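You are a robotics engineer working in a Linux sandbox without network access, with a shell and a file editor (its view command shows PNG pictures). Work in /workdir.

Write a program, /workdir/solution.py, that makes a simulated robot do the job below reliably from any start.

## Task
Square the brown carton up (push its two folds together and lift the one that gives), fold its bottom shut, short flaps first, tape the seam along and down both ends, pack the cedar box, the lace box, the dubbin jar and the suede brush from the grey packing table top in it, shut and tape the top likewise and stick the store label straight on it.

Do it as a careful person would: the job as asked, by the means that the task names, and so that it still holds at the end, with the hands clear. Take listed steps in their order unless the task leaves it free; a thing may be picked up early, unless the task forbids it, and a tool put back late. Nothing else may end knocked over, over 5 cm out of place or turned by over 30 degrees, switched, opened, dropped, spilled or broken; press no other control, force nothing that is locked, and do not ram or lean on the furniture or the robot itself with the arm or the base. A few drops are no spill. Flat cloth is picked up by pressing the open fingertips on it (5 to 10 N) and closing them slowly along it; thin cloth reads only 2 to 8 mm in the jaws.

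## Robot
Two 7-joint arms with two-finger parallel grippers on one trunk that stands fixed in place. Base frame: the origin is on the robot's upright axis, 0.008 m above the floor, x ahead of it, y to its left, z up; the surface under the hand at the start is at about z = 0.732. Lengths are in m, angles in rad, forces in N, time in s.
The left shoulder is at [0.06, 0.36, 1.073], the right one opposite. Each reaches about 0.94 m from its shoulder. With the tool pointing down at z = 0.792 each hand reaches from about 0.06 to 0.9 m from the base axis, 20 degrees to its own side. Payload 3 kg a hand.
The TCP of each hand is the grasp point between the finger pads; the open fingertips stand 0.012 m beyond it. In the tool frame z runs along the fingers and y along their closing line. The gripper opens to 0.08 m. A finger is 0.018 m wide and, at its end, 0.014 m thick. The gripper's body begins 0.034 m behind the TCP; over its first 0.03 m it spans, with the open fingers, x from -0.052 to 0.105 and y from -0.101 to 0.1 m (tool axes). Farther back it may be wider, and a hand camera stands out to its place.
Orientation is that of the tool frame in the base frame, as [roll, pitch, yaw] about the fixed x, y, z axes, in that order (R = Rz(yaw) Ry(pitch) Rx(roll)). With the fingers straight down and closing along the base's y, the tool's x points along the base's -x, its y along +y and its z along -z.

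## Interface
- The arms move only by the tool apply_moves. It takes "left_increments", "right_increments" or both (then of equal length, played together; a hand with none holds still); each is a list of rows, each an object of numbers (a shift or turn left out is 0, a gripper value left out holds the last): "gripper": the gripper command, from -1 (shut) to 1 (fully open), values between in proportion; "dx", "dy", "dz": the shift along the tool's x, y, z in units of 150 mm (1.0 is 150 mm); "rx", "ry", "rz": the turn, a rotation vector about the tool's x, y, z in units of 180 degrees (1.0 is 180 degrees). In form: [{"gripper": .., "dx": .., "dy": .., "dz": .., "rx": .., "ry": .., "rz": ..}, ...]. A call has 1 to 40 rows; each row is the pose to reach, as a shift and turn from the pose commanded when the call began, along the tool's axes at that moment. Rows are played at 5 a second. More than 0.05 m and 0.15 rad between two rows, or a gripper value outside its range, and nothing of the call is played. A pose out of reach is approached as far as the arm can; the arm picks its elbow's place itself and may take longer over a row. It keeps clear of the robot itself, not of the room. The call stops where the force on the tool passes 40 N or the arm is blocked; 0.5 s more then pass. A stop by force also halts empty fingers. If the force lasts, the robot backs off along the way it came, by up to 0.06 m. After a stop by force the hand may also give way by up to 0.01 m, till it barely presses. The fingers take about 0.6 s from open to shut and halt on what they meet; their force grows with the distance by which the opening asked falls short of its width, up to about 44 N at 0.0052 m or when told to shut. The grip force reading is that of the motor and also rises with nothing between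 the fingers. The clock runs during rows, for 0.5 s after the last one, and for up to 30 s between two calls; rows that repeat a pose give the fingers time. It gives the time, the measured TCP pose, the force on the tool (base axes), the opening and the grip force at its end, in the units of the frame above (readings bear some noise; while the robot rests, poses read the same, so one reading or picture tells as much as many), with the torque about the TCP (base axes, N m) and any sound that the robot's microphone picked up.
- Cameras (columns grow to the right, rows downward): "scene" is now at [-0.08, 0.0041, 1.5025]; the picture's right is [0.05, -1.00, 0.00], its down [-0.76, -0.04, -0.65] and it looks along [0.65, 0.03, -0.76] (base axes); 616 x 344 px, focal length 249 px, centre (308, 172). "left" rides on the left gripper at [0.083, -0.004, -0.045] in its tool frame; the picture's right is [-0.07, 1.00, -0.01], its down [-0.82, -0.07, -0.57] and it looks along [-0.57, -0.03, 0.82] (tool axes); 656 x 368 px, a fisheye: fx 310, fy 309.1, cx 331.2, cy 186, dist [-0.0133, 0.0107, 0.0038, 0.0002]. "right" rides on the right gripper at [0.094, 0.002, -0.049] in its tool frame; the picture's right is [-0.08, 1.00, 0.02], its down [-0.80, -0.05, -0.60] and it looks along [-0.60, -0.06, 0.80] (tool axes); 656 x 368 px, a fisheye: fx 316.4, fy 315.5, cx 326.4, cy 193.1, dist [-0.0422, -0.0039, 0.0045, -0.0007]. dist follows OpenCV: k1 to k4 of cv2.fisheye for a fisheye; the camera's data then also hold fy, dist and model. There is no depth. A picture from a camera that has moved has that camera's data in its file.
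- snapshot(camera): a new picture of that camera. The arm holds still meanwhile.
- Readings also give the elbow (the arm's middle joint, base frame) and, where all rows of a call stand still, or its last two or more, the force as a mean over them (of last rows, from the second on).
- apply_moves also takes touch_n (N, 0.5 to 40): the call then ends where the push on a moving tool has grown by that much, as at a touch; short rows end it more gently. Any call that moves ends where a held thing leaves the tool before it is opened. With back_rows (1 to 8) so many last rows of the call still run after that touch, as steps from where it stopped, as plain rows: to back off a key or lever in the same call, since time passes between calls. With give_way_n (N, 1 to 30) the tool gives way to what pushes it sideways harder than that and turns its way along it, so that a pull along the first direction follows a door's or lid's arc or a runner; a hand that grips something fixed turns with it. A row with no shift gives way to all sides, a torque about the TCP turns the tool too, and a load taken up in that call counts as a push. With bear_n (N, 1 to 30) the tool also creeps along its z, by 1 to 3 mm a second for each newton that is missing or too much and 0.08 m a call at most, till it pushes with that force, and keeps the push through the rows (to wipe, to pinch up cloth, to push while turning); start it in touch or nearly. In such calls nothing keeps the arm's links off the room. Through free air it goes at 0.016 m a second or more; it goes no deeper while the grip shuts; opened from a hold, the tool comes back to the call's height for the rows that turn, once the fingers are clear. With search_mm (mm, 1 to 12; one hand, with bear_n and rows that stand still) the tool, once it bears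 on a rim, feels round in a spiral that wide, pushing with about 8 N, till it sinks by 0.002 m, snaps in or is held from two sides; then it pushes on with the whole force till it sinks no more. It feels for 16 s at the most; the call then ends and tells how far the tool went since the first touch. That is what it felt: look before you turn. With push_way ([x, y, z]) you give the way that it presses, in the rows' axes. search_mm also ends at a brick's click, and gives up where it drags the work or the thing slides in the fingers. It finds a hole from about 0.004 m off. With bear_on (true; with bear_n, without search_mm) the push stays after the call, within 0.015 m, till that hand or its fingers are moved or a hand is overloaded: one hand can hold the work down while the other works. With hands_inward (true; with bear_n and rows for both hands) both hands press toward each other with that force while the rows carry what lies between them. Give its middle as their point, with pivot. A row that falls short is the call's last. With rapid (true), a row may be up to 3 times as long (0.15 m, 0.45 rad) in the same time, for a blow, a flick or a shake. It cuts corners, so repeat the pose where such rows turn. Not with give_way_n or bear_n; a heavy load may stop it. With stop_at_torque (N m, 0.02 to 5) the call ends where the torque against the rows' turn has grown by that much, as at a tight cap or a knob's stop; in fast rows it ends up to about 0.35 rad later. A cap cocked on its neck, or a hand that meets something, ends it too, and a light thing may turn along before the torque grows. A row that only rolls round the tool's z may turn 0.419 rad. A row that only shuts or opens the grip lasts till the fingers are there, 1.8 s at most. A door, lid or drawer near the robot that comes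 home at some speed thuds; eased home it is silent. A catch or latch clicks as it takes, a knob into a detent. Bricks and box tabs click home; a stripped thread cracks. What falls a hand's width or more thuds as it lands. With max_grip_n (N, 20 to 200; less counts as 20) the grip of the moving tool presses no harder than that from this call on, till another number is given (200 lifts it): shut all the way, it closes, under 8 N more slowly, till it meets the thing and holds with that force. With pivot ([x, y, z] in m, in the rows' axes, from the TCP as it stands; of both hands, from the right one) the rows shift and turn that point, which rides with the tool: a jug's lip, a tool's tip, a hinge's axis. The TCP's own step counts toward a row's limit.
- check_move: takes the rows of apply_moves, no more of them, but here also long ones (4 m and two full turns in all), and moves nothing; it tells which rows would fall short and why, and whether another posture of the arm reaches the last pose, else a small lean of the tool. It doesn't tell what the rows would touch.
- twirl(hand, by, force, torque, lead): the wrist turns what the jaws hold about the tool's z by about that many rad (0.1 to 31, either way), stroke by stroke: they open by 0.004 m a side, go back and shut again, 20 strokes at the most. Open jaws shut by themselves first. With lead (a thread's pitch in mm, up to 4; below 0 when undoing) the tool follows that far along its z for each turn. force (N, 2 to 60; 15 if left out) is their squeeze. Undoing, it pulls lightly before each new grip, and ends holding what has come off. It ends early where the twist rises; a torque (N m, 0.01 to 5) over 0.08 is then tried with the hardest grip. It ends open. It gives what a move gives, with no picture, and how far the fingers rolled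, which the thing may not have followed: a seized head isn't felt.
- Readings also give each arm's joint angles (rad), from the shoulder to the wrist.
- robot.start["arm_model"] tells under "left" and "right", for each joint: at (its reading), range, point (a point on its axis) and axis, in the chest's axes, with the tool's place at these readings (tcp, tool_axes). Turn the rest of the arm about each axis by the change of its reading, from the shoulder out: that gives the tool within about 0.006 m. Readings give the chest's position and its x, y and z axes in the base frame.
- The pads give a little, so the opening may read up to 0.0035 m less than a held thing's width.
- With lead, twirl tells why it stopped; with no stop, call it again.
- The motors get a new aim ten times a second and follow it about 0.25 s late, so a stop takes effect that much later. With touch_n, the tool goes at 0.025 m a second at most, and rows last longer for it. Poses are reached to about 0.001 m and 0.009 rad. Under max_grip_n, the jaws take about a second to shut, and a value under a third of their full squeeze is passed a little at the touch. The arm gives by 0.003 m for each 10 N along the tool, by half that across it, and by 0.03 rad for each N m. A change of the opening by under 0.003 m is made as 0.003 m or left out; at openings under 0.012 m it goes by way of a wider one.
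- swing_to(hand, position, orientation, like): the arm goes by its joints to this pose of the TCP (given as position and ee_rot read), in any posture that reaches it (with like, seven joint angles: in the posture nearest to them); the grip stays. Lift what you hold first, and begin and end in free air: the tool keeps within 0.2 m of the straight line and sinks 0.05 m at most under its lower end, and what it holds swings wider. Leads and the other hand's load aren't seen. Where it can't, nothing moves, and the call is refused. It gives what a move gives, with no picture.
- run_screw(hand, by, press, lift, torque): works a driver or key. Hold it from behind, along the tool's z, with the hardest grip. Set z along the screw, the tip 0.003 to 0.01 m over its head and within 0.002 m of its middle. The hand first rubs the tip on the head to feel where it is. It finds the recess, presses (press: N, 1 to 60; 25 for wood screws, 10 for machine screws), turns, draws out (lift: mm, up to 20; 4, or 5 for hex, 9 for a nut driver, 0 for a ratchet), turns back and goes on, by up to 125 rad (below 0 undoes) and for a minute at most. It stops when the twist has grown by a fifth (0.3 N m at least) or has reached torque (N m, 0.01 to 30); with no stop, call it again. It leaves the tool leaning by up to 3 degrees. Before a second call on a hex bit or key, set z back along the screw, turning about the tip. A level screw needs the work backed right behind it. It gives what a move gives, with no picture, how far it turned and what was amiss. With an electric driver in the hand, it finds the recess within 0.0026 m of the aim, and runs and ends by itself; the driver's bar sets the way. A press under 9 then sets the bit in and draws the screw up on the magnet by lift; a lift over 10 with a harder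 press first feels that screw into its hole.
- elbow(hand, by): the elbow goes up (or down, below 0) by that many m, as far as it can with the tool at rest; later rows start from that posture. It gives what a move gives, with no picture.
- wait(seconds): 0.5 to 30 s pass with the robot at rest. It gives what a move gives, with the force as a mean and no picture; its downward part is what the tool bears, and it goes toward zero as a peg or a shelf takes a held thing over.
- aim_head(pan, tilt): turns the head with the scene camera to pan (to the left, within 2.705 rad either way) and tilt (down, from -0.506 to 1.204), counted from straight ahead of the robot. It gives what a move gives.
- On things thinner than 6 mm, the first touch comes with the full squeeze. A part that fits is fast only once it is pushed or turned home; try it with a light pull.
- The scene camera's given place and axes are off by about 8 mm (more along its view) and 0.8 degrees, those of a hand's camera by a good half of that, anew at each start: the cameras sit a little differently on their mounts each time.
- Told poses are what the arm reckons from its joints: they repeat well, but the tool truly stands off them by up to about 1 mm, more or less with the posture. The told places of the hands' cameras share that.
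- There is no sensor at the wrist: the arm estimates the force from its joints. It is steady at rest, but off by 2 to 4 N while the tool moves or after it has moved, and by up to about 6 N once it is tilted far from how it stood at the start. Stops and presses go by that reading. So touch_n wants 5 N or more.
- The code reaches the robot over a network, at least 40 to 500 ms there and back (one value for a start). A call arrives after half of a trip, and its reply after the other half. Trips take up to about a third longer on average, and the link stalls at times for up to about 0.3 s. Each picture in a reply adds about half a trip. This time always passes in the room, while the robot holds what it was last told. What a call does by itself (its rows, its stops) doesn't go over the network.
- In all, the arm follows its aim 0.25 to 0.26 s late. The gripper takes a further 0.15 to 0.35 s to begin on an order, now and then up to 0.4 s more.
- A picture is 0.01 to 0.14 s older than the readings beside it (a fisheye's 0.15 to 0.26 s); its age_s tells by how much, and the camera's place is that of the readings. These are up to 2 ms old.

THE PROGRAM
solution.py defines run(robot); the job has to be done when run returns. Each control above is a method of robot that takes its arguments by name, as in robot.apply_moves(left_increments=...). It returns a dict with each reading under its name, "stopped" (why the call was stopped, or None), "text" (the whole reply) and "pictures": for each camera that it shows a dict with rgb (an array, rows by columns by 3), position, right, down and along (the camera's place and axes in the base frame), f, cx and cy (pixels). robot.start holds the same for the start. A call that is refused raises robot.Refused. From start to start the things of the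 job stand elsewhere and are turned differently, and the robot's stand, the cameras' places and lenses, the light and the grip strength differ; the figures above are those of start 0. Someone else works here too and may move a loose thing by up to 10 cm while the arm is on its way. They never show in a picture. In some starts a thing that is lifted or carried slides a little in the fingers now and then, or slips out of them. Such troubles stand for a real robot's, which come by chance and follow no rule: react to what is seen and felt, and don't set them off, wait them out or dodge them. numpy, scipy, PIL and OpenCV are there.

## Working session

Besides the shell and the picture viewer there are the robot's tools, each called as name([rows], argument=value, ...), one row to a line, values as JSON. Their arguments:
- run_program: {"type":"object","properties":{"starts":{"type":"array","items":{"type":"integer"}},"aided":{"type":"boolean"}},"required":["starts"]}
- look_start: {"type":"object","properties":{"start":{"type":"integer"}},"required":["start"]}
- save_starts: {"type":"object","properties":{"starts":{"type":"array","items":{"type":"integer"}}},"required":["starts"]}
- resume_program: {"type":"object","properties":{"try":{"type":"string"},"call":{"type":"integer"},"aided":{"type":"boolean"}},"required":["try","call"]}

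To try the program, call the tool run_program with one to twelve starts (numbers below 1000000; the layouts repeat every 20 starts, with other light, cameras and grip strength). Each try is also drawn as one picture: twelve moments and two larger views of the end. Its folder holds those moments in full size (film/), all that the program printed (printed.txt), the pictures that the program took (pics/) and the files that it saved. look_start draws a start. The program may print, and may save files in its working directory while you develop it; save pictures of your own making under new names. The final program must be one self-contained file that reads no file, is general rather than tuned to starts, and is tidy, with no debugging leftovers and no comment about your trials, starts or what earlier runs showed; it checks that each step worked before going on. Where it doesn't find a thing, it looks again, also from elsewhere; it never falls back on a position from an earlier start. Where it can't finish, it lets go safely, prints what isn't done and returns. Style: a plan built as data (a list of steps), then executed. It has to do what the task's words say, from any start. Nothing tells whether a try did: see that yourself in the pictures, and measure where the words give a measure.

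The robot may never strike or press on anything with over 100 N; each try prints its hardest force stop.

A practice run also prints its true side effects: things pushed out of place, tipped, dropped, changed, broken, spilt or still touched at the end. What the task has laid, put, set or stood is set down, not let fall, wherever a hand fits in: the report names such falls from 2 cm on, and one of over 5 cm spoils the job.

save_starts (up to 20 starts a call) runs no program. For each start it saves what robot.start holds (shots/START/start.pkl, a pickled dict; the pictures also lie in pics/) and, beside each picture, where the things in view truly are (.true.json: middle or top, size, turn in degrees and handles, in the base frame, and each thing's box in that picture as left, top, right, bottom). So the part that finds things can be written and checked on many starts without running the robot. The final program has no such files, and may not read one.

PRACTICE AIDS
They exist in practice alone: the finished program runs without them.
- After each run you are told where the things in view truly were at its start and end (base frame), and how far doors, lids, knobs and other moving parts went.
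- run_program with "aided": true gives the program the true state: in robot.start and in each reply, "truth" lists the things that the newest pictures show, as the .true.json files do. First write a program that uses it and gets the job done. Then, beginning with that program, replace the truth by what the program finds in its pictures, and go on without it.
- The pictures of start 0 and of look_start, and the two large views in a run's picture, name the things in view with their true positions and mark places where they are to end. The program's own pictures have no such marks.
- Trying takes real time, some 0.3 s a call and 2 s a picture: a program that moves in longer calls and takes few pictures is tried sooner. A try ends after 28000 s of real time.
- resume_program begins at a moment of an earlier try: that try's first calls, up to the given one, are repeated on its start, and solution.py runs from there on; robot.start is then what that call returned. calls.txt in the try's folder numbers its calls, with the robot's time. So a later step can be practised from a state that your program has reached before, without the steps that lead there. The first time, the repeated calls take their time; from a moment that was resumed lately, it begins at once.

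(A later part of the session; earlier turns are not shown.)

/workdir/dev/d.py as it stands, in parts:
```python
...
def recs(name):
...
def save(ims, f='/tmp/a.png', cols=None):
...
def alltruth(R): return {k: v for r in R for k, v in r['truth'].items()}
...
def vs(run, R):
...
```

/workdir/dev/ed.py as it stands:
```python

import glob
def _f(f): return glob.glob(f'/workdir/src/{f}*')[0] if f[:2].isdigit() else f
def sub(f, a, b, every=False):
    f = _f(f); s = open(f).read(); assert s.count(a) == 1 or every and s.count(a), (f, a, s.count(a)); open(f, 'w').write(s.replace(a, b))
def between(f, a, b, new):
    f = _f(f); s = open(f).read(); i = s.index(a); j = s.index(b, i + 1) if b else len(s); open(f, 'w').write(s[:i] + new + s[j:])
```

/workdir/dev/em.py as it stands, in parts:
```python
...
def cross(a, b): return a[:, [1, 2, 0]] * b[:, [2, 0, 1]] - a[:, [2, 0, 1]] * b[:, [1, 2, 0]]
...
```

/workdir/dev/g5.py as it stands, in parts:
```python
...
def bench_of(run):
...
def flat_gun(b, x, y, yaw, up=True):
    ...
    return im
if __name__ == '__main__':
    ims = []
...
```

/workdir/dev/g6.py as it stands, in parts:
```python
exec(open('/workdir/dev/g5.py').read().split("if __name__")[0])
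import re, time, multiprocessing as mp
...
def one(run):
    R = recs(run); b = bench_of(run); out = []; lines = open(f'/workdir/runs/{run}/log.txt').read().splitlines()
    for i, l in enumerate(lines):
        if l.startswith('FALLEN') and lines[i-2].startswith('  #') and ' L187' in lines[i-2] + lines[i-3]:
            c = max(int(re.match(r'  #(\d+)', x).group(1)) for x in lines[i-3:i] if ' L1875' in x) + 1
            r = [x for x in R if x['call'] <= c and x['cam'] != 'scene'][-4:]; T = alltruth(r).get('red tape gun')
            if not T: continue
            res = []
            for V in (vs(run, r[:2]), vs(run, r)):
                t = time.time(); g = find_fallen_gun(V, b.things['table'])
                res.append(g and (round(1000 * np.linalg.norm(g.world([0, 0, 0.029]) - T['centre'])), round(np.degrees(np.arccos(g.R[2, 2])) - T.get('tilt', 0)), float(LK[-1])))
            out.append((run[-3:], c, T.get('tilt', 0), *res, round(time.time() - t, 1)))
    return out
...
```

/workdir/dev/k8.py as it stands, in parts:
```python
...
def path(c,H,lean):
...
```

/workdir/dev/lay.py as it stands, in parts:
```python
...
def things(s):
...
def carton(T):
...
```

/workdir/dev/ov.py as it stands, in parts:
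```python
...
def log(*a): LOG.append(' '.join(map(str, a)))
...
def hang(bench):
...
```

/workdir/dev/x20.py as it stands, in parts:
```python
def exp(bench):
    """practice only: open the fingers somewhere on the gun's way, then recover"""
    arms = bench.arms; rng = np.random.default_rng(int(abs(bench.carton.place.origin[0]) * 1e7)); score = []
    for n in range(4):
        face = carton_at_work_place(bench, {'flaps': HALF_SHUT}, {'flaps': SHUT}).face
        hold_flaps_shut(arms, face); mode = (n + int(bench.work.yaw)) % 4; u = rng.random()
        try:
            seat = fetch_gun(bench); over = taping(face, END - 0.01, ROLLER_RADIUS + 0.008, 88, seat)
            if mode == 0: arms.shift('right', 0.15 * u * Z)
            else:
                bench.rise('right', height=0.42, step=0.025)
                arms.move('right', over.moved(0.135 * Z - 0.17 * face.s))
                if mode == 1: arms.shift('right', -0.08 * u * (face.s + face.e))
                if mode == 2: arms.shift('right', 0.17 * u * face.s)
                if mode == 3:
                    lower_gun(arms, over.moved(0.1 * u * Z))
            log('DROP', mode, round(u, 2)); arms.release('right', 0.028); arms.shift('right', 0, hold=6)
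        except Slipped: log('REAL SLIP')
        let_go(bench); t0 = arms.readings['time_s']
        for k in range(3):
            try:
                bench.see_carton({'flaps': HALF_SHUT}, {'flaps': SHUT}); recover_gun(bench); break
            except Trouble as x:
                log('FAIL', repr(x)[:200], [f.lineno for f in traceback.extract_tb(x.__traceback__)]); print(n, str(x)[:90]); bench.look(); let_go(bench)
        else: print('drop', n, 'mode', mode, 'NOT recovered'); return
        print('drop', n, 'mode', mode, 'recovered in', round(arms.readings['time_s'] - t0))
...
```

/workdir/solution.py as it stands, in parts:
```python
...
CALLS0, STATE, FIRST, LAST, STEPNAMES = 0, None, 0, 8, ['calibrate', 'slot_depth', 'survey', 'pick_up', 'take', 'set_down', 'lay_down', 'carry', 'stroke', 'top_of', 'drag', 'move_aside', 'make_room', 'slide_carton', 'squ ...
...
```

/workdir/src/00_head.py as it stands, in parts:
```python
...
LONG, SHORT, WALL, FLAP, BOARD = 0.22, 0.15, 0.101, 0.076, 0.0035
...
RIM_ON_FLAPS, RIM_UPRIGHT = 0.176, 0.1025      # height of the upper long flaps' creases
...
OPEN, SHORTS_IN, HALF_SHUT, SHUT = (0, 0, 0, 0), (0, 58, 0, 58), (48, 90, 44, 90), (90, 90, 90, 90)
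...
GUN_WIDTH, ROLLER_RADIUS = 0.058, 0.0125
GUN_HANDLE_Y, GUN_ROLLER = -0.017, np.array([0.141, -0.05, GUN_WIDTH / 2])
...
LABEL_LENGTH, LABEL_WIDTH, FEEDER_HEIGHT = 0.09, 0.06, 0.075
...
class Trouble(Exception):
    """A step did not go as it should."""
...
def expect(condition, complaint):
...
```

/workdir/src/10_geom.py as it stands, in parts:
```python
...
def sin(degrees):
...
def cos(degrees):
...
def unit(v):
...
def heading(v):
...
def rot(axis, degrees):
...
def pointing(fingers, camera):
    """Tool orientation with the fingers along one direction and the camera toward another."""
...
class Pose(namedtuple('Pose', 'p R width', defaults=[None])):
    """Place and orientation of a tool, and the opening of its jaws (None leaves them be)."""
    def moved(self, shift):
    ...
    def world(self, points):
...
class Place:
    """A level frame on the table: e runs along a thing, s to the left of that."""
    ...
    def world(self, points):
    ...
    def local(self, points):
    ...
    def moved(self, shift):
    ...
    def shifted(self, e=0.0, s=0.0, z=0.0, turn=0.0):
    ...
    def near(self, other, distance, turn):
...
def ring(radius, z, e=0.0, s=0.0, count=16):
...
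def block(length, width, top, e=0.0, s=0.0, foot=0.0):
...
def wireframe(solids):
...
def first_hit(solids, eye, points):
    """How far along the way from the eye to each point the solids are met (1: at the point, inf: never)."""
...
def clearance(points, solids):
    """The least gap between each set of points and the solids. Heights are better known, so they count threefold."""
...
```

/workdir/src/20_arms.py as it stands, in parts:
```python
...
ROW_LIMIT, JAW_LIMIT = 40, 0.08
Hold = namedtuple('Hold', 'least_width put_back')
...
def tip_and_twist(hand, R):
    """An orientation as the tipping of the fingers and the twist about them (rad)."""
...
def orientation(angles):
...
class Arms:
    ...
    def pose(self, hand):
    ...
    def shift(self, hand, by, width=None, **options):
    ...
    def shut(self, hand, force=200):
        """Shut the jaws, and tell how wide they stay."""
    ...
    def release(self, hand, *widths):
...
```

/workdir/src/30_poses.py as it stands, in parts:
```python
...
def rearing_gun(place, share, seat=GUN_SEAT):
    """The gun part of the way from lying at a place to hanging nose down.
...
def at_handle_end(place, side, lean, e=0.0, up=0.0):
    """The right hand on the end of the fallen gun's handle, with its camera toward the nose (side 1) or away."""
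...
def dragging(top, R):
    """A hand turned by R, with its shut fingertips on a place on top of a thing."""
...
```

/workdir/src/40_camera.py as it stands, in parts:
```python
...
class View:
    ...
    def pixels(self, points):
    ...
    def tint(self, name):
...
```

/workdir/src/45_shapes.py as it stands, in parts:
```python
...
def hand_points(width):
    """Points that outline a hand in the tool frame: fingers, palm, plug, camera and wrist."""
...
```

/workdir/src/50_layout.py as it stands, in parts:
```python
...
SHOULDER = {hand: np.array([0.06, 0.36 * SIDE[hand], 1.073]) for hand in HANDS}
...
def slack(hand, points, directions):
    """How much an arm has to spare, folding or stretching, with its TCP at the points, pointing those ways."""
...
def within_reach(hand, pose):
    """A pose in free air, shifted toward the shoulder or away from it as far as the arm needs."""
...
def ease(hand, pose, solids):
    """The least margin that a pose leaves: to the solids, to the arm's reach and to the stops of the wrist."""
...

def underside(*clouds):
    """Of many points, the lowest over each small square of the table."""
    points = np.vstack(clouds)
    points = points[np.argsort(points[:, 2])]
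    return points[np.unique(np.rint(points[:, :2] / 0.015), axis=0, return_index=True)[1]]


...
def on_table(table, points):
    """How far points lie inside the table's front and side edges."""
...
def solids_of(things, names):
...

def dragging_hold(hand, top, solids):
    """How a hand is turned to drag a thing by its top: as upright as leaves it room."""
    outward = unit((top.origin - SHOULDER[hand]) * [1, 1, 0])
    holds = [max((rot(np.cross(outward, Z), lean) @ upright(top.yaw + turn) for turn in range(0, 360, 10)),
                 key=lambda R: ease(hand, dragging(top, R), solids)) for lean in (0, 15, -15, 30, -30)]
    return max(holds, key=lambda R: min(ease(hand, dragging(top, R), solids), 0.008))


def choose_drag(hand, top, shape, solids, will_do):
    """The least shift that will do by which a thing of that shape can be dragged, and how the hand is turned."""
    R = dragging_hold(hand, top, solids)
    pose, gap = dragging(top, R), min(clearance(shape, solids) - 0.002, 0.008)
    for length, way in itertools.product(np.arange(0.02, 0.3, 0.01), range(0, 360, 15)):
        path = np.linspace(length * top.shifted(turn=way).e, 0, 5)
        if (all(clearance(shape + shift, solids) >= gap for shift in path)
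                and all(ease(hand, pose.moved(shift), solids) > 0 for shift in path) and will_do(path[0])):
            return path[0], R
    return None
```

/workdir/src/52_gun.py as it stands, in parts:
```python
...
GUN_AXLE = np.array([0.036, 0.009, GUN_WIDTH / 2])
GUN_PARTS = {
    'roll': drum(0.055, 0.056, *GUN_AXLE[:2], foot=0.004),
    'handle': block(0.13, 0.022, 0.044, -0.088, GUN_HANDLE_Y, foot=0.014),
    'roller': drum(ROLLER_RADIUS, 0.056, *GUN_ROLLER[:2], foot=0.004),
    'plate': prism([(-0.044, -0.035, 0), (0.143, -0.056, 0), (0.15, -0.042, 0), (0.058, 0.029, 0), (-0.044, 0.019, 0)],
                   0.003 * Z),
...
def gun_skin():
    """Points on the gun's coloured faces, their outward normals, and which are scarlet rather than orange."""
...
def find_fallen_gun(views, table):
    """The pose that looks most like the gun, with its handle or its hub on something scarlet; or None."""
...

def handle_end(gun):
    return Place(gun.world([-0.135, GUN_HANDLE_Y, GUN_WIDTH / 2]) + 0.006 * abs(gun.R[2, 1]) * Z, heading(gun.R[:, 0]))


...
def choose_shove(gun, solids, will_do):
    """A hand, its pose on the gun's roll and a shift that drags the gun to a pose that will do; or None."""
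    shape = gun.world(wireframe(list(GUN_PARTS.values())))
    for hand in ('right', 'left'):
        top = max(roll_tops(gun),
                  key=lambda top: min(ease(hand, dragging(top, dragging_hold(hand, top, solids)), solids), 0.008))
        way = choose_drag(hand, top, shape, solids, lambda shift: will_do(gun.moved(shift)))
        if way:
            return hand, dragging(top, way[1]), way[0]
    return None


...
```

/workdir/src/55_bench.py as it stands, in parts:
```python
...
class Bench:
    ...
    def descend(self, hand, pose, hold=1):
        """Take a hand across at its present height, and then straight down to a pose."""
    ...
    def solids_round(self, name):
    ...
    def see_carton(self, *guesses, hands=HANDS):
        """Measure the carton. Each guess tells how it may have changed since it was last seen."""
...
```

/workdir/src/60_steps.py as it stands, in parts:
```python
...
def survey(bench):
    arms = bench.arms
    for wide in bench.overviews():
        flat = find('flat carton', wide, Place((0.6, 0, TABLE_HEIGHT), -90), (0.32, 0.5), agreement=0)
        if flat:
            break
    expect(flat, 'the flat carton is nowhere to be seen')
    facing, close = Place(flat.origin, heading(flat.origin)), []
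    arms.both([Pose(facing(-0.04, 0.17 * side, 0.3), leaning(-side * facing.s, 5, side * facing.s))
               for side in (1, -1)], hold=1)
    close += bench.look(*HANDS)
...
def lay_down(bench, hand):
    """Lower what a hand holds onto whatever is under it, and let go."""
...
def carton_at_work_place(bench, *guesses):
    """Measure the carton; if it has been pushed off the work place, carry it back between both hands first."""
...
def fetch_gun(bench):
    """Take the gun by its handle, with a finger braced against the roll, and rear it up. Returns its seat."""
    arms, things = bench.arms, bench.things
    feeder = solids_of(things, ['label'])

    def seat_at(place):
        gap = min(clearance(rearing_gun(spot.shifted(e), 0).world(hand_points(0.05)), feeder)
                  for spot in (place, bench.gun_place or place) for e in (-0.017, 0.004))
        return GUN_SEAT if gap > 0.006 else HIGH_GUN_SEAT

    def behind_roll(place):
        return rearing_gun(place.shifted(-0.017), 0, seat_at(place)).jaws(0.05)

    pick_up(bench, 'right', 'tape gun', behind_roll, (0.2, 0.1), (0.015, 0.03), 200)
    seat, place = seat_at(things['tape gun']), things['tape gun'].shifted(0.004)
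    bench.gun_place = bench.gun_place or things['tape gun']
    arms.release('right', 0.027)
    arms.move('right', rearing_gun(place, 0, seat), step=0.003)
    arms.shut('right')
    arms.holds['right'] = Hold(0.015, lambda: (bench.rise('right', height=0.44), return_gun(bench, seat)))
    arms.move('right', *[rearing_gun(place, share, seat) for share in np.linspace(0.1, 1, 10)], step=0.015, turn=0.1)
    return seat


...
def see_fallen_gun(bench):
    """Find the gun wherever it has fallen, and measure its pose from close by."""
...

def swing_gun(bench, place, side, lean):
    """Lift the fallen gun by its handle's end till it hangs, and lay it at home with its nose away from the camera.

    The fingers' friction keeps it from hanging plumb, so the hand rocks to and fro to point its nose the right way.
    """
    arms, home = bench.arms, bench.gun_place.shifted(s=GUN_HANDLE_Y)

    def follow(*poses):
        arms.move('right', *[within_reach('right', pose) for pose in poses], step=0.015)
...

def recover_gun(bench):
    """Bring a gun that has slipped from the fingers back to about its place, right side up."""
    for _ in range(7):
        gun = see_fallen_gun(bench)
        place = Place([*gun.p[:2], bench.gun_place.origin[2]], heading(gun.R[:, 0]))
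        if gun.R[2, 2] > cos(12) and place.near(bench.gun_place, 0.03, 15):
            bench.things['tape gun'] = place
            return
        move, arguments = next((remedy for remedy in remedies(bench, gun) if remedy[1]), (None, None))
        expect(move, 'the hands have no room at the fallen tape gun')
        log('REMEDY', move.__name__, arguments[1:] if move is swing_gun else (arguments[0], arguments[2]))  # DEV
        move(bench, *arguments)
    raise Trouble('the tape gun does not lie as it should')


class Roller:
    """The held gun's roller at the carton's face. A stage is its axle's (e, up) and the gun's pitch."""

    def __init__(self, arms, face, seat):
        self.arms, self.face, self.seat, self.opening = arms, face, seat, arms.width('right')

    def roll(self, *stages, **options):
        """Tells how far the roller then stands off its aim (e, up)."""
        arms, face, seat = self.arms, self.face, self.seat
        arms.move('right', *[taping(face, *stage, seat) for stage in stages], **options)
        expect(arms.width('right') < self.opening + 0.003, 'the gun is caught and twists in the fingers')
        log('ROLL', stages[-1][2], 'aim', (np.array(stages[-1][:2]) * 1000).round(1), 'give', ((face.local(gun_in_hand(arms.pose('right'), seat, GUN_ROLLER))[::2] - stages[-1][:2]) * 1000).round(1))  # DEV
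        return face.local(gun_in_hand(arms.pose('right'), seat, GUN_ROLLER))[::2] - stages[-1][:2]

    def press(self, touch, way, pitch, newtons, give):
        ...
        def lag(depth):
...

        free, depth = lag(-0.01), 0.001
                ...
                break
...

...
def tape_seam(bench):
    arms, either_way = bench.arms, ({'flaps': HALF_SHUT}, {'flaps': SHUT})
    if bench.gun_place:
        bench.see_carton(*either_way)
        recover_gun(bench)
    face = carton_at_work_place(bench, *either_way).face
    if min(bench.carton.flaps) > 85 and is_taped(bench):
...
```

```bash
cd /workdir && cat > /tmp/e.py <<'E'
exec(open('dev/ed.py').read())
s = open('src/52_gun.py').read(); s = s[:s.index('def handle_end')] + '''def on_edge(gun):
    return abs(gun.R[2, 2]) < 0.65


def right_side_up(gun):
    """Whether it lies so or, standing on edge, can be laid so."""
    return gun.R[2, 2] > 0 or on_edge(gun)


def gun_shape(gun):
    return gun.world(wireframe(list(GUN_PARTS.values())))


def lying_gun(place, face_up=True):
    R = rot(Z, place.yaw) @ rot(X, 0 if face_up else 180)
    return Pose(place(z=GUN_WIDTH / 2) - GUN_WIDTH / 2 * R[:, 2], R)


def places_round(home, turns):
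    """Places near the gun's own, the nearest first."""
    offsets = itertools.product((-0.06, -0.03, 0, 0.06), (-0.1, -0.05, -0.02, 0, 0.02, 0.05, 0.1, 0.15), [0], turns)
    return [home.shifted(*offset) for offset in sorted(offsets, key=lambda v: np.hypot(*v[:2]) + abs(v[3]) / 900)]


def gun_grips(gun, solids, margin):
    """Poses in which the right hand can lift the gun as it is: across its roll if on edge, or else behind the roll."""
    closing = gun.R[:, 2 if on_edge(gun) else 1]
    level = unit(np.cross(closing, Z))
    solids = solids + gun.put([GUN_PARTS['handle' if on_edge(gun) else 'roll'], GUN_PARTS['roller']])
    for lean, side in itertools.product((0, -20, 20, -35, 35), (1, -1)):
        R = pointing(level * sin(lean) + np.cross(closing, level) * cos(lean), side * level)
        if on_edge(gun):
            grip = Pose(gun.world(GUN_AXLE) - 0.033 * R[:, 2], R, JAW_LIMIT)
        else:
            grip = Pose(gun.world([-0.064, GUN_HANDLE_Y, GUN_WIDTH / 2]) - 0.006 * R[:, 2], R, 0.055)
        if all(arm_ease('right', grip.moved(-back * R[:, 2]), solids) > margin for back in (0, 0.06)):
            yield grip


def putting_gun(gun, grip, lying):
    """Where that grip puts the gun down to lie so. A gun on edge is tipped past its balance, and sinks from there."""
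    turn = lying.R @ gun.R.T
    away = unit(turn @ -Z * [1, 1, 0]) if on_edge(gun) else X
    rim, tilt = lying.world(GUN_AXLE * [1, 1, 0]) + 0.055 * away, rot(np.cross(Z, away), 48 * on_edge(gun))
    return Pose(rim + tilt @ (lying.p + turn @ (grip.p - gun.p) - rim), tilt @ turn @ grip.R, grip.width)


def choose_carry(gun, solids, goals):
    """A grip, where it puts the gun down to lie at the first goal that it can, and how high it goes; or None."""
    grips = list(gun_grips(gun, solids, 0.004))
    for lying in goals if grips else ():
        for grip in grips:
            put = putting_gun(gun, grip, lying)
            if arm_ease('right', put, solids) > 0.004:
                load = np.vstack([(gun_shape(gun) - grip.p) @ grip.R, hand_points(0)])
                way = np.linspace(*[np.r_[pose.p, tip_and_twist('right', pose.R)] for pose in (grip, put)], 14)
                room = np.vstack([Pose(v[:3], orientation(v[3:])).world(load) for v in way])
                clear = next((up for up in np.arange(0.03, 0.3, 0.03) if clearance(room + up * Z, solids) > 0.01), 0.3)
                return grip, put, clear + 0.1 * (clear > 0.03)      # its nose may droop
    return None


def choose_swing(gun, solids, margin):
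    """The place of the flat gun's handle end, and the side and lean of a hand that has room to grip it; or None."""
    place = Place(gun.world([-0.135, GUN_HANDLE_Y, GUN_WIDTH / 2]) + 0.006 * Z, heading(gun.R[:, 0]))
    side, solids = -1 if right_side_up(gun) else 1, solids + gun.put([GUN_PARTS['roll'], GUN_PARTS['plate']])
    return next(((place, side, lean) for lean in (0, -20, 20, -35, 35, 50)
                 if abs(gun.R[2, 1]) < 0.5 and arm_ease('right', at_handle_end(place, side, lean), solids) > margin), None)


def laying_gun(place, length):
    """The poses in which the hand lays the hanging gun down at a place, from where its nose touches the table."""
    stages = [(30 - 1.2 * angle, -length * sin(angle), length * cos(angle)) for angle in range(10, 51, 10)]
    return [at_handle_end(place.shifted(s=GUN_HANDLE_Y), -1, *stage)
            for stage in (*stages, (-30, -0.185, 0.12), (-20, -0.135, 0.06), (-20, -0.135, 0.033))]


def roll_tops(gun):
    """Places on the highest part of the roll."""
    eye = gun.world(GUN_AXLE) + 5 * Z
    rays = np.vstack([np.zeros(3), ring(0.038, 0, count=8)]) - 5 * Z
    depths = first_hit(gun.put([GUN_PARTS['roll']]), eye, eye + rays)
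    return [Place(eye + depth * ray, heading(gun.R[:, 0]))
            for ray, depth in zip(rays, depths) if depth < depths.min() + 0.002]


def choose_shove(gun, solids, will_do):
    """A hand, its pose on the gun's roll and a shift that drags the gun to a pose that will do; or None."""
    def shift_will_do(shift):
        rolls_away = on_edge(gun) and abs(unit(shift) @ unit(gun.R[:, 2] * [1, 1, 0])) < 0.96
        return not rolls_away and will_do(gun.moved(shift))

    for hand in ('right', 'left'):
        top = max(roll_tops(gun),
                  key=lambda top: min(arm_ease(hand, dragging(top, dragging_hold(hand, top, solids)), solids), 0.008))
        way = choose_drag(hand, top, gun_shape(gun), solids, shift_will_do)
        if way:
            return hand, dragging(top, way[1]), way[0]
    return None


'''
open('src/52_gun.py', 'w').write(s)
sub('50', '''def underside(''', '''def arm_ease(hand, pose, solids):
    """The same with room for the bulk of the forearm too, for reaching in past tall things."""
    back, z = SHOULDER[hand] - pose.p, pose.R[:, 2]
    wrist = pose.p - 0.207 * z + 0.088 * unit(back - (back @ z) * z)
    ball = np.vstack([ring(0.11 * cos(dip), -0.11 * sin(dip), count=12) for dip in (0, 30, 60, 80)])
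    forearm = np.vstack([wrist + ball, wrist + ball + 0.12 * unit(SHOULDER[hand] + 0.2 * Z - wrist)])
    return min(ease(hand, pose, solids), clearance(forearm, solids))


def underside(''')
s = open('src/50_layout.py').read(); a, b = s.index('def dragging_hold'), s.index('def choose_drag'); b = s.index('    return None', b)
s = s[:a] + s[a:b].replace('ease(', 'arm_ease(') + s[b:]; open('src/50_layout.py', 'w').write(s)
between('60', 'def swing_gun', 'class Roller', '''def grip_fallen_gun(bench, grip, force, widths):
    arms = bench.arms
    bench.descend('right', grip.moved(-0.055 * grip.R[:, 2]))
    arms.move('right', grip, step=0.005, touch_n=10)
    expect(widths[0] < arms.shut('right', force) < widths[1], 'the fingers do not get hold of the tape gun')
    arms.holds['right'] = Hold(widths[0], lambda: lay_down(bench, 'right'))


def put_gun_down(bench, pose):
    arms = bench.arms
    arms.move('right', pose, step=0.004, touch_n=10)
    arms.release('right', pose.width)
    arms.shift('right', -0.06 * pose.R[:, 2], step=0.008)
    bench.rise('right')


def carry_gun(bench, grip, put, lift):
    """Take the fallen gun to another place in a firm grip."""
    grip_fallen_gun(bench, grip, 200, (grip.width - 0.04, grip.width - 0.012))
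    way = (grip.moved(0.02 * Z), grip.moved(lift * Z), put.moved(lift * Z), put.moved(0.03 * Z))
    bench.arms.move('right', *[within_reach('right', pose) for pose in way], step=0.015)
    put_gun_down(bench, put.moved(-0.003 * Z))


def swing_gun(bench, landing, place, side, lean):
    """Lift the fallen gun by its handle's end till it hangs, and lay it down with its nose away from the camera.

    The fingers' friction keeps it from hanging plumb, so the hand rocks to and fro to point its nose the right way.
    """
    arms = bench.arms

    def follow(*poses):
        arms.move('right', *[within_reach('right', pose) for pose in poses], step=0.015)

    grip_fallen_gun(bench, at_handle_end(place, side, lean), 20, (0.015, 0.028))
    past_carton = bench.work.local([place(0.1), place(0.2)])[:, 1].max() > -0.13
    height = 0.31 + (bench.work.local(bench.carton.rim(z=FLAP))[2] if past_carton else 0.14)
    rise = height - landing.local(place.origin)[2]
    follow(*[at_handle_end(place, side, lean * cos(angle), 0.1 - 0.1 * cos(angle), rise * sin(angle))
             for angle in range(15, 91, 15)],
           *[at_handle_end(landing.shifted(s=GUN_HANDLE_Y), -1, rock, 0, up)
             for rock, up in ((-35, height), (-35, 0.4), (30, 0.38), (30, 0.32))])
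    arms.shift('right', -0.08 * Z, step=0.003, touch_n=7)
    *way, end = laying_gun(landing, landing.local(arms.pose('right').p)[2])
    follow(*way)
    put_gun_down(bench, end)


def remedies(bench, gun):
    """The moves that may help with a fallen gun, best first, each with its arguments or with None if it cannot be."""
    table, home, face_up = bench.things['table'], bench.gun_place, right_side_up(gun)
    standing = [*bench.solids_round('tape gun'), bench.carton.rim.world(block(LONG, SHORT, 0, foot=-RIM_ON_FLAPS)),
                bench.things['label'].world(block(LABEL_LENGTH, LABEL_WIDTH, FEEDER_HEIGHT))]
    solids = [*standing, table.world(block(2, 2, 0.002, foot=-0.1))]

    def is_safe(gun):
        return on_table(table, gun.world(GUN_AXLE)) > 0.07

    def can_go_home(gun):
        return choose_swing(gun, solids, 0.015) or face_up and choose_carry(gun, solids, [lying_gun(home)])

    def can_be_lifted(gun):
        return choose_swing(gun, solids, 0.015) or any(gun_grips(gun, solids, 0.015))

    def is_nearer(moved):
        return np.linalg.norm(moved.p - home.origin) < np.linalg.norm(gun.p - home.origin) - 0.04

    if face_up:
        yield carry_gun, choose_carry(gun, solids, [lying_gun(home)])
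    swing = choose_swing(gun, solids, 0.004)
    if swing:
        landing = max(places_round(home, (-24, -12, 0, 12, 24))[:60], key=lambda place: min(
            0.004, clearance(gun_shape(lying_gun(place)), standing) + 0.01,
            *(ease('right', pose, solids) for pose in laying_gun(place, 0.3)[3:])))
        yield swing_gun, (landing, *swing)
    spots = (lying_gun(place, face_up) for place in places_round(home, range(-180, 180, 30)))
    yield carry_gun, choose_carry(gun, solids, (
        spot for spot in spots if is_safe(spot) and clearance(gun_shape(spot), standing) > 0.015 and can_go_home(spot)))
    for is_better in (can_be_lifted, is_nearer):
        yield stroke, choose_shove(gun, standing, lambda moved: is_safe(moved) and is_better(moved))


def recover_gun(bench):
    """Bring a gun that has slipped from the fingers back to about its place, right side up."""
    for _ in range(7):
        gun = see_fallen_gun(bench)
        place = Place([*gun.p[:2], bench.gun_place.origin[2]], heading(gun.R[:, 0]))
        if gun.R[2, 2] > cos(12) and place.near(bench.gun_place, 0.03, 15):
            bench.things['tape gun'] = place
            return
        bench.see_carton({'flaps': HALF_SHUT}, {'flaps': SHUT})
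        move, arguments = next((remedy for remedy in remedies(bench, gun) if remedy[1]), (None, None))
        expect(move, 'the hands have no room at the fallen tape gun')
        log('REMEDY', move.__name__, arguments[2:] if move is not stroke else (arguments[0], arguments[2]))  # DEV
        move(bench, *arguments)
    raise Trouble('the tape gun does not lie as it should')


''')
sub('60', '''        bench.see_carton(*either_way)
        recover_gun(bench)
    face = carton_at_work_place(bench, *either_way).face''', '''        recover_gun(bench)
    face = carton_at_work_place(bench, {'flaps': HALF_SHUT}, {'flaps': SHUT}).face''')
sub('60', "    arms, either_way = bench.arms, ({'flaps': HALF_SHUT}, {'flaps': SHUT})\n", "    arms = bench.arms\n")
sub('60', '''        gun = see_fallen_gun(bench)
        place = Place([*gun''', '''        bench.see_carton({'flaps': HALF_SHUT}, {'flaps': SHUT})
        gun = see_fallen_gun(bench)
        place = Place([*gun''')
sub('60', '''            return
        bench.see_carton({'flaps': HALF_SHUT}, {'flaps': SHUT})
        move,''', '''            return
        move,''')
sub('60', "arms.move('right', rearing_gun(place, 0, seat), step=0.003)", "arms.move('right', rearing_gun(place, 0, seat), step=0.003, touch_n=15)")
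E
python3 /tmp/e.py; cat /tmp/g6.txt; ls dev/g*.py; grep -n 'def planes_of' -B2 -A8 src/10_geom.py
```

```text
dev/g1.py
dev/g2.py
dev/g5.py
dev/g6.py
146-
147-
148:def planes_of(solid):
149-    return hull(tuple(solid.flat))
150-
151-
152-def edge_samples(solids, spacing):
153-    """Points along the solids' edges, each as two corner numbers and the share of the way between them."""
154-    pairs, first = [], 0
155-    for solid in solids:
156-        n = solid.shape[1]
```

```bash
cd /workdir && cat > dev/g7.py <<'E'
exec(open('/workdir/dev/g5.py').read().split("if __name__")[0])
import re, time
_put = putting_gun; LAST = []
def putting_gun(gun, grip, lying): LAST.append(lying); return _put(gun, grip, lying)
ims = []
for d in sorted(glob.glob(f'/workdir/runs/{sys.argv[1]}*')):
    b = bench_of(os.path.basename(d)); b.gun_place = b.gun_place or b.things['tape gun']; fresh = False
    for l in open(d + '/log.txt'):
        fresh |= l.startswith(('DROP', 'REAL', 'FAIL Slip'))
        if fresh and l.startswith('FALLEN ('):
            fresh = False; p, h, r = eval(l[7:l.index(') [[') + 1], {'array': np.array})
            R = rot(Z, h) @ rot(Y, -np.degrees(np.arcsin(r[0]))) @ rot(X, np.degrees(np.arctan2(r[1], r[2]))); gun = first = Pose(p - 0.029 * R[:, 2], R); seq = []; t = time.time()
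            for k in range(7):
                if gun.R[2, 2] > cos(12) and Place(gun.p, heading(gun.R[:, 0])).near(b.gun_place, 0.03, 15): break
                move, a = next((r for r in remedies(b, gun) if r[1]), (None, None))
                if move is carry_gun: gun = LAST[-1]; seq.append(f'carry{a[2]:.2f}')
                elif move is swing_gun: gun = lying_gun(a[0]); seq.append('swing')
                elif move is stroke: gun = gun.moved(a[2]); seq.append(f'shove {a[0][0]}{np.linalg.norm(a[2]):.2f}')
                else: seq.append('STUCK'); ims.append(top(b, gun, extra=first.put(list(GUN_PARTS.values())))); break
            print(d[-3:], p, h, r[2], seq, round(time.time() - t), flush=True)
if ims: save(ims, cols=3)
E
OMP_NUM_THREADS=1 timeout 560 python3 dev/g7.py 116; cat /tmp/g6.txt
```

```text
111 [0.762 0.118 0.796] -128 -0.0 ['STUCK'] 16
152 [0.808 0.01  0.771] -128 1.0 ['shove r0.19', 'carry0.19', 'carry0.19'] 10
152 [ 0.766 -0.111  0.771] -118 1.0 ['shove r0.05', 'carry0.19', 'carry0.19'] 7
152 [ 0.646 -0.425  0.77 ] 146 -1.0 ['swing'] 0
152 [ 0.912 -0.026  0.771] 165 1.0 ['shove r0.23', 'carry0.19'] 11
153 [ 0.708 -0.093  0.773] -132 -1.0 ['carry0.19', 'swing'] 1
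153 [ 0.586 -0.064  0.773] -129 1.0 ['shove r0.07', 'carry0.19'] 7
153 [ 0.631 -0.223  0.774] -177 -1.0 ['shove r0.08', 'carry0.19', 'swing'] 7
153 [0.734 0.076 0.773] 129 1.0 ['shove r0.09', 'shove r0.03', 'carry0.31'] 21
154 [ 0.548 -0.372  0.766] -41 1.0 [] 0
154 [ 0.601 -0.415  0.787] 174 -0.0 ['carry0.25'] 0
154 [ 0.591 -0.3    0.789] 146 -0.64 ['carry0.19'] 0
154 [ 0.752 -0.196  0.765] -134 -1.0 ['carry0.03', 'swing'] 1
155 [ 0.5   -0.241  0.77 ] -143 -0.99 ['swing'] 1
157 [ 0.636 -0.047  0.799] -123 0.01 ['carry0.22'] 0
158 [0.615 0.018 0.783] 179 -0.04 ['carry0.19'] 0
158 [0.712 0.086 0.761] -177 1.0 ['shove r0.08', 'carry0.19'] 7
158 [0.519 0.025 0.761] -11 1.0 ['carry0.03'] 0
158 [0.579 0.02  0.819] -121 -0.01 ['carry0.03'] 0
159 [ 0.786 -0.113  0.76 ] -50 1.0 ['carry0.25'] 0
159 [ 0.707 -0.192  0.76 ] 178 1.0 ['carry0.25'] 0
159 [ 0.616 -0.048  0.76 ] -155 1.0 ['swing'] 0
159 [ 0.712 -0.011  0.76 ] -164 1.0 ['shove r0.03', 'carry0.22'] 5
160 [ 0.733 -0.163  0.784] 162 0.1 ['carry0.34'] 0
161 [ 0.828 -0.002  0.761] -155 1.0 ['shove r0.14', 'carry0.19'] 9
161 [0.762 0.128 0.761] 145 1.0 ['shove l0.05', 'shove l0.05', 'shove r0.05', 'STUCK'] 79
162 [ 0.64  -0.085  0.774] -112 -1.0 ['shove r0.08', 'carry0.03', 'swing', 'carry0.03'] 10
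162 [ 0.405 -0.166  0.776] -40 1.0 ['carry0.03'] 0
162 [ 0.516 -0.439  0.822] 164 -0.77 ['carry0.19', 'swing', 'carry0.03'] 1
```

View /tmp/a.png

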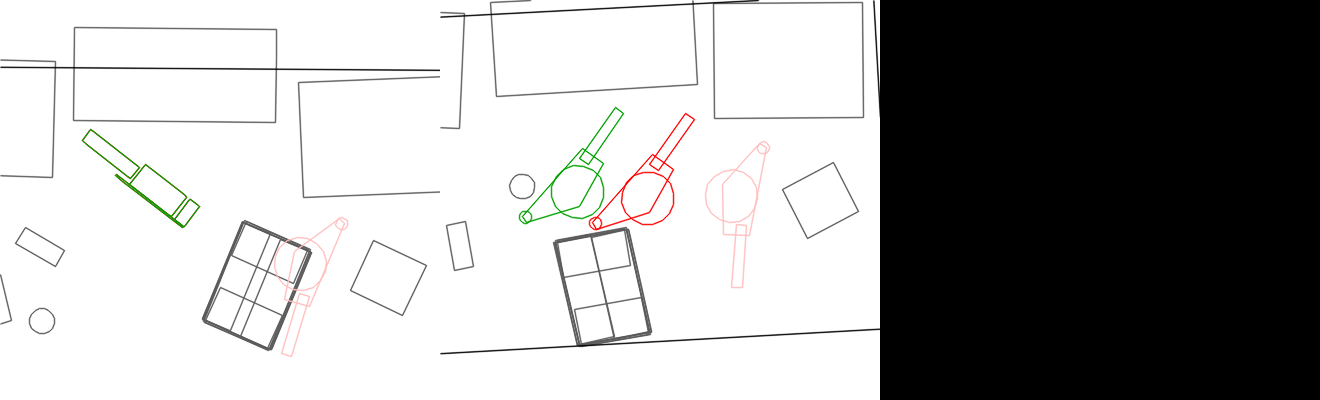

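```bash
cd /workdir && cat > /tmp/p.py <<'E'
exec(open('/workdir/dev/g5.py').read().split("if __name__")[0])
def why(b, gun):
    names = [n for n in b.things if n not in ('tape gun', 'table')]; groups = {n: solids_of(b.things, [n]) for n in names}; groups['carton'] = b.carton.solids
    for g in gun_grips(gun, [b.things['table'].world(block(2, 2, 0.002, foot=-0.1))], -1):
        H = g.world(hand_points(g.width)); far = [block(0.1, 0.1, 0.1)]
        print(round(heading(g.R[:, 0])), round(np.degrees(np.arcsin(g.R[2, 0]))), 'reach', round(ease('right', g, far), 3), {n: round(clearance(H, S), 3) for n, S in groups.items() if clearance(H, S) < 0.01}, 'arm', round(arm_ease('right', g, groups['carton']), 3), 'self', round(clearance(H, gun.put([GUN_PARTS['handle' if on_edge(gun) else 'roll']])), 3))
b = bench_of('116_start111'); l = [l for l in open('runs/116_start111/log.txt') if l.startswith('FALLEN (')][0]; p, h, r = eval(l[7:l.index(') [[') + 1], {'array': np.array}); R = rot(Z, h) @ rot(Y, -np.degrees(np.arcsin(r[0]))) @ rot(X, np.degrees(np.arctan2(r[1], r[2]))); why(b, Pose(p - 0.029 * R[:, 2], R)); print()
b = bench_of('116_start161'); why(b, flat_gun(b, 0.766, -0.02, 145)); print(); b = bench_of('116_start152'); why(b, flat_gun(b, 0.766, -0.111, -118))
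E
python3 /tmp/p.py | sed 's/np.float64//g'; ps aux | grep g6 | head -3 | cut -c1-100
```

```text
-128 0 reach -0.015 {} arm -0.015 self 0.062
52 0 reach -0.015 {} arm -0.015 self 0.062
-128 -20 reach 0.054 {} arm -0.003 self 0.071
52 20 reach 0.003 {} arm -0.003 self 0.071
-128 20 reach -0.098 {} arm -0.098 self 0.054
52 -20 reach -0.098 {} arm -0.098 self 0.054
-128 -35 reach 0.089 {} arm -0.003 self 0.077
52 35 reach 0.003 {} arm -0.003 self 0.077
-128 35 reach -0.161 {} arm -0.161 self 0.039
52 -35 reach -0.161 {} arm -0.161 self 0.038

145 0 reach -0.038 {} arm -0.038 self 0.035
-35 0 reach -0.038 {} arm -0.038 self 0.035
145 -20 reach -0.006 {} arm -0.006 self -0.029
-35 20 reach -0.006 {} arm -0.006 self 0.009
145 20 reach -0.08 {} arm -0.08 self 0.034
-35 -20 reach -0.08 {'green store box': (0.004)} arm -0.08 self 0.034
145 -35 reach 0.008 {} arm 0.005 self -0.045
-35 35 reach 0.008 {} arm 0.005 self -0.024
145 35 reach -0.116 {'green store box': (0.006)} arm -0.116 self 0.034
-35 -35 reach -0.116 {'green store box': (-0.001), 'leaflet': (0.008)} arm -0.116 self 0.034

-118 0 reach 0.008 {'carton': (0.004)} arm 0.004 self 0.035
62 0 reach -0.026 {'carton': (0.004)} arm -0.026 self 0.035
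-118 -20 reach 0.055 {'carton': (-0.0)} arm -0.0 self -0.029
62 20 reach -0.026 {'carton': (-0.0)} arm -0.026 self 0.009
-118 20 reach -0.052 {'carton': (-0.001)} arm -0.052 self 0.034
62 -20 reach -0.052 {'carton': (-0.001)} arm -0.052 self 0.034
-118 -35 reach 0.077 {'carton': (0.003)} arm 0.003 self -0.045
62 35 reach -0.026 {'carton': (0.003)} arm -0.026 self -0.024
-118 35 reach -0.101 {'carton': (-0.001)} arm -0.101 self 0.034
62 -35 reach -0.101 {'carton': (-0.001)} arm -0.101 self 0.034
```

```bash
cd /workdir && cat > /tmp/e.py <<'E'
exec(open('dev/ed.py').read())
sub('52', '''def gun_grips(gun, solids, margin):
    """Poses in which the right hand can lift the gun as it is: across its roll if on edge, or else behind the roll."""''', '''def gun_grips(hand, gun, solids, margin):
    """Poses in which a hand can lift the gun as it is: across its roll if on edge, or else behind the roll."""''')
sub('52', "if all(arm_ease('right', grip.moved", "if all(arm_ease(hand, grip.moved")
between('52', 'def choose_carry', 'def choose_swing', '''def choose_carry(gun, solids, goals, hands=('right',)):
    """A hand, its grip, where it puts the gun down to lie at the first goal that it can, and the lift; or None."""
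    grips = [(hand, grip) for hand in hands for grip in gun_grips(hand, gun, solids, 0.004)]
    for lying in goals if grips else ():
        for hand, grip in grips:
            put = putting_gun(gun, grip, lying)
            if arm_ease(hand, put, solids) > 0.004:
                load = np.vstack([(gun_shape(gun) - grip.p) @ grip.R, hand_points(0)])
                way = np.linspace(*[np.r_[pose.p, tip_and_twist(hand, pose.R)] for pose in (grip, put)], 14)
                room = np.vstack([Pose(v[:3], orientation(v[3:])).world(load) for v in way])
                clear = next((up for up in np.arange(0.03, 0.3, 0.03) if clearance(room + up * Z, solids) > 0.01), 0.3)
                return hand, grip, put, clear + 0.1 * (clear > 0.03)      # its nose may droop
    return None


''')
between('60', 'def grip_fallen_gun', 'def swing_gun', '''def grip_fallen_gun(bench, hand, grip, force, widths):
    arms = bench.arms
    bench.descend(hand, grip.moved(-0.055 * grip.R[:, 2]))
    arms.move(hand, grip, step=0.005, touch_n=10)
    expect(widths[0] < arms.shut(hand, force) < widths[1], 'the fingers do not get hold of the tape gun')
    arms.holds[hand] = Hold(widths[0], lambda: lay_down(bench, hand))


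def put_gun_down(bench, hand, pose):
    arms = bench.arms
    arms.move(hand, pose, step=0.004, touch_n=10)
    arms.release(hand, pose.width)
    arms.shift(hand, -0.06 * pose.R[:, 2], step=0.008)
    bench.rise(hand)


def carry_gun(bench, hand, grip, put, lift):
    """Take the fallen gun to another place in a firm grip."""
    grip_fallen_gun(bench, hand, grip, 200, (grip.width - 0.04, grip.width - 0.012))
    way = (grip.moved(0.02 * Z), grip.moved(lift * Z), put.moved(lift * Z), put.moved(0.03 * Z))
    bench.arms.move(hand, *[within_reach(hand, pose) for pose in way[:3]], step=0.015); hang(bench); way = way[3:]  # DEV
    bench.arms.move(hand, *[within_reach(hand, pose) for pose in way], step=0.015)
    put_gun_down(bench, hand, put.moved(-0.003 * Z))


''')
sub('60', "grip_fallen_gun(bench, at_handle_end", "grip_fallen_gun(bench, 'right', at_handle_end")
sub('60', "put_gun_down(bench, end)", "put_gun_down(bench, 'right', end)")
sub('60', "any(gun_grips(gun, solids, 0.015))", "any(any(gun_grips(hand, gun, solids, 0.015)) for hand in hands)")
sub('60', "def can_be_lifted(gun):", "def can_be_lifted(gun, hands=('right',)):")
between('60', "    spots = (lying_gun(place, face_up)", "        yield stroke", '''    spots = (lying_gun(place, face_up) for centre in (home, home.moved((gun.p - home.origin) * [1, 1, 0]))
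             for place in places_round(centre, range(-180, 180, 30)))
    vacant = (spot for spot in spots if is_safe(spot) and clearance(gun_shape(spot), standing) > 0.015)
    yield carry_gun, choose_carry(gun, solids, filter(can_go_home, vacant), ('right', 'left'))
    for is_better in (can_be_lifted, is_nearer, functools.partial(can_be_lifted, hands=['left'])):
''')
sub('52', '''def places_round(home, turns):
    """Places near the gun's own, the nearest first."""''', '''def places_round(place, turns):
    """Places near this one, the nearest first."""''')
sub('52', "[home.shifted(*offset)", "[place.shifted(*offset)")
E
python3 /tmp/e.py; sed -i "s/f'carry{a\[2\]:.2f}'/f'carry {a[0][0]}{a[3]:.2f}'/" dev/g7.py; sed -i "s/arguments\[2:\] if move is not stroke else (arguments\[0\], arguments\[2\])/arguments[2:] if move is swing_gun else (arguments[0], arguments[-1])/" src/60_steps.py; OMP_NUM_THREADS=1 timeout 250 python3 dev/g7.py 116_start111;  OMP_NUM_THREADS=1 timeout 250 python3 dev/g7.py 116_start161; sleep 100; cat /tmp/g6.txt
```

```text
111 [0.762 0.118 0.796] -128 -0.0 ['carry l0.22', 'swing', 'swing', 'swing', 'swing', 'swing', 'swing'] 5
161 [ 0.828 -0.002  0.761] -155 1.0 ['shove r0.14', 'carry r0.19'] 9
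161 [0.762 0.128 0.761] 145 1.0 ['shove l0.05', 'shove l0.05', 'shove r0.05', 'STUCK'] 97
```

```bash
cd /workdir && grep -n 'WRIST_STOP' -A8 src/10_geom.py src/20_arms.py src/00_head.py | head -30; cat > /tmp/p.py <<'E'
exec(open('/workdir/dev/g5.py').read().split("if __name__")[0])
def why(b, hand, gun):
    names = [n for n in b.things if n not in ('tape gun', 'table')]; groups = {n: solids_of(b.things, [n]) for n in names}; groups['carton'] = b.carton.solids
    for g in gun_grips(hand, gun, [b.things['table'].world(block(2, 2, 0.002, foot=-0.1))], -0.05):
        H = g.world(hand_points(g.width)); far = [block(0.1, 0.1, 0.1)]
        print(round(heading(g.R[:, 0])), round(np.degrees(np.arcsin(g.R[2, 0]))), 'slack', round(slack(hand, g.p, g.R[:, 2]), 3), 'reach', round(ease(hand, g, far), 3), {n: round(clearance(H, S), 3) for n, S in groups.items() if clearance(H, S) < 0.01}, 'arm', round(arm_ease(hand, g, groups['carton']), 3), 'self', round(clearance(H, gun.put([GUN_PARTS['handle' if on_edge(gun) else 'roll']])), 3))
b = bench_of('116_start161'); why(b, 'left', flat_gun(b, 0.762, 0.128, 145))
E
python3 /tmp/p.py | sed 's/np.float64//g'; sleep 200; cat /tmp/g6.txt
```

```text
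src/20_arms.py:5:WRIST_STOP = {'left': -40, 'right': 55}     # camera heading that a wrist cannot turn through
src/20_arms.py-6-
src/20_arms.py-7-
src/20_arms.py-8-def tip_and_twist(hand, R):
src/20_arms.py-9-    """An orientation as the tipping of the fingers and the twist about them (rad)."""
src/20_arms.py-10-    z = R[:, 2]
src/20_arms.py-11-    tipping = unit(np.cross(-Z, z)) * np.arccos(np.clip(-z[2], -1, 1))
src/20_arms.py-12-    twist = heading(Rotation.from_rotvec(-tipping).apply(R[:, 0]))
src/20_arms.py:13:    twist = (twist - WRIST_STOP[hand]) % 360 + WRIST_STOP[hand]
src/20_arms.py-14-    return np.array([tipping[0], tipping[1], np.radians(twist)])
src/20_arms.py-15-
src/20_arms.py-16-
src/20_arms.py-17-def orientation(angles):
src/20_arms.py-18-    return Rotation.from_rotvec([angles[0], angles[1], 0]).as_matrix() @ upright(np.degrees(angles[2]))
src/20_arms.py-19-
src/20_arms.py-20-
src/20_arms.py-21-def angle_between(A, B):
145 0 slack -0.012 reach -0.012 {} arm -0.012 self 0.035
-35 0 slack -0.012 reach -0.012 {} arm -0.012 self 0.035
145 -20 slack 0.044 reach 0.044 {} arm -0.001 self -0.029
-35 20 slack 0.044 reach 0.005 {} arm -0.001 self 0.009
145 -35 slack 0.07 reach 0.07 {} arm 0.0 self -0.045
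-35 35 slack 0.07 reach 0.005 {} arm 0.0 self -0.024
```

```bash
cd /workdir && sed -i 's/itertools.product((0, -20, 20, -35, 35), (1, -1))/itertools.product((0, -8, 8, -20, 20, -35, 35), (1, -1))/' src/52_gun.py; OMP_NUM_THREADS=1 timeout 250 python3 dev/g7.py 116_start161; for i in $(seq 30); do [ -s /tmp/g6.txt ] && break; sleep 10; done; cat /tmp/g6.txt
```

```text
161 [ 0.828 -0.002  0.761] -155 1.0 ['shove r0.12', 'carry r0.19'] 9
161 [0.762 0.128 0.761] 145 1.0 ['shove l0.05', 'shove l0.05', 'shove r0.05', 'STUCK'] 86
```

```bash
cd /workdir && python3 /tmp/p.py | sed 's/np.float64//g'; for i in $(seq 50); do [ -s /tmp/g6.txt ] && break; sleep 10; done; cat /tmp/g6.txt;  ps aux | grep g6 | head -3 | cut -c1-100
```

```text
145 0 slack -0.012 reach -0.012 {} arm -0.012 self 0.035
-35 0 slack -0.012 reach -0.012 {} arm -0.012 self 0.035
145 -8 slack 0.013 reach 0.013 {} arm -0.002 self 0.031
-35 8 slack 0.013 reach 0.005 {} arm -0.002 self 0.031
145 8 slack -0.04 reach -0.04 {} arm -0.04 self 0.035
-35 -8 slack -0.04 reach -0.04 {} arm -0.04 self 0.035
145 -20 slack 0.044 reach 0.044 {} arm -0.001 self -0.029
-35 20 slack 0.044 reach 0.005 {} arm -0.001 self 0.009
145 -35 slack 0.07 reach 0.07 {} arm 0.0 self -0.045
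-35 35 slack 0.07 reach 0.005 {} arm 0.0 self -0.024
multiprocessing.pool.RemoteTraceback: 
"""
Traceback (most recent call last):
  File "/workdir/dev/g6.py", line 9, in one
    c = max(int(re.match(r'  #(\d+)', x).group(1)) for x in lines[i-3:i] if ' L1875' in x) + 1
        ~~~^^^^^^^^^^^^^^^^^^^^^^^^^^^^^^^^^^^^^^^^^^^^^^^^^^^^^^^^^^^^^^^^^^^^^^^^^^^^^^^
ValueError: max() iterable argument is empty
"""

The above exception was the direct cause of the following exception:

Traceback (most recent call last):
  File "/workdir/dev/g6.py", line 18, in <module>
    with mp.Pool(2) as p: O = sum(p.map(one, [os.path.basename(d) for d in sorted(glob.glob('/workdir/runs/116_*'))], 1), [])
                                  ~~~~~^^^^^^^^^^^^^^^^^^^^^^^^^^^^^^^^^^^^^^^^^^^^^^^^^^^^^^^^^^^^^^^^^^^^^^^^^^^^^^^^^
ValueError: max() iterable argument is empty
agent    18369  0.0  0.0   4320  2640 ?        S    21:32   0:00 grep g6
```

```bash
cd /workdir && cat > /tmp/e.py <<'E'
exec(open('dev/ed.py').read())
sub('52', '''    for lean, side in itertools.product((0, -8, 8, -20, 20, -35, 35), (1, -1)):
        R = pointing(level * sin(lean) + np.cross(closing, level) * cos(lean), side * level)''', '''    for askew, lean, side in itertools.product((0, -12, 12), (0, -15, 15, -32, 32), (1, -1)):
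        R = rot(level, askew) @ pointing(level * sin(lean) + np.cross(closing, level) * cos(lean), side * level)''')
E
python3 /tmp/e.py; cat > /tmp/p.py <<'E'
exec(open('/workdir/dev/g5.py').read().split("if __name__")[0])
import time
for run, calls in (('116_start155', (196, 219, 228, 263)), ('116_start160', (330, 266))):
    R = recs(run); b = bench_of(run)
    for c in calls:
        r = [x for x in R if x['call'] <= c and x['cam'] != 'scene'][-4:]; T = alltruth(r)['red tape gun']; t = time.time(); g = find_fallen_gun(vs(run, r), b.things['table'])
        print(g and (g.world([0, 0, 0.029]) - T['centre'], g.R[2, 2].round(2)), T.get('tilt'), round(time.time() - t, 1))
E
(OMP_NUM_THREADS=1 python3 /tmp/p.py > /tmp/p.txt &); OMP_NUM_THREADS=1 timeout 400 python3 dev/g7.py 116_start161; sleep 45; cat /tmp/p.txt
```

```text
161 [ 0.828 -0.002  0.761] -155 1.0 ['shove r0.09', 'carry r0.28'] 7
161 [0.762 0.128 0.761] 145 1.0 ['shove l0.05', 'shove l0.05', 'shove r0.05', 'carry r0.31'] 40
LIKE 0.033
(array([0.0092, 0.001 , 0.0033]), np.float64(-1.0)) 176 11.7
LIKE 0.295
(array([ 0.0008, -0.0003, -0.0006]), np.float64(1.0)) 0 10.8
LIKE 0.265
(array([0.0005, 0.0001, 0.    ]), np.float64(1.0)) 0 11.2
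LIKE 0.094
(array([-0.003 , -0.001 ,  0.0003]), np.float64(1.0)) 0 12.1
LIKE 0.177
(array([ 0.0021, -0.0008, -0.0001]), np.float64(1.0)) 0 11.0
LIKE 0.068
(array([-0.0001,  0.0024,  0.0016]), np.float64(0.01)) 90 11.3
```

```bash
cd /workdir && cat > /tmp/p.py <<'E'
exec(open('/workdir/dev/g5.py').read().split("if __name__")[0])
ims = []
for run, c in (('116_start155', 196), ('116_start153', 192)):
    R = recs(run); b = bench_of(run); r = [x for x in R if x['call'] <= c and x['cam'] != 'scene'][-4:]; T = alltruth(r)['red tape gun']; V = vs(run, r); g = flat_gun(b, *T['centre'][:2], T['yaw'], False)
    for v in V[2:]:
        px = v.pixels(g.world([0, 0, 0.029])); M = np.float32([[2, 0, 165 - 2 * px[0]], [0, 2, 140 - 2 * px[1]]])
        a = cv2.warpAffine(v.raw, M, (330, 280)); t = cv2.warpAffine(np.dstack([v.tint('scarlet'), v.tint('orange'), 0 * v.tint('orange')]) * 200, M, (330, 280))
        P, N, S = gun_skin(); W = g.world(P); f = (unit(v.position - W) * (N @ g.R.T)).sum(1) > 0.3
        for p, s in zip(v.pixels(W[f]), S[f]): cv2.circle(t, tuple(int(x) for x in M @ [*p, 1]), 1, (255, 255, 255) if s else (0, 100, 255), -1)
        ims += [a, t]
save(ims, cols=4)
E
python3 /tmp/p.py
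```

```text
(no output)
```

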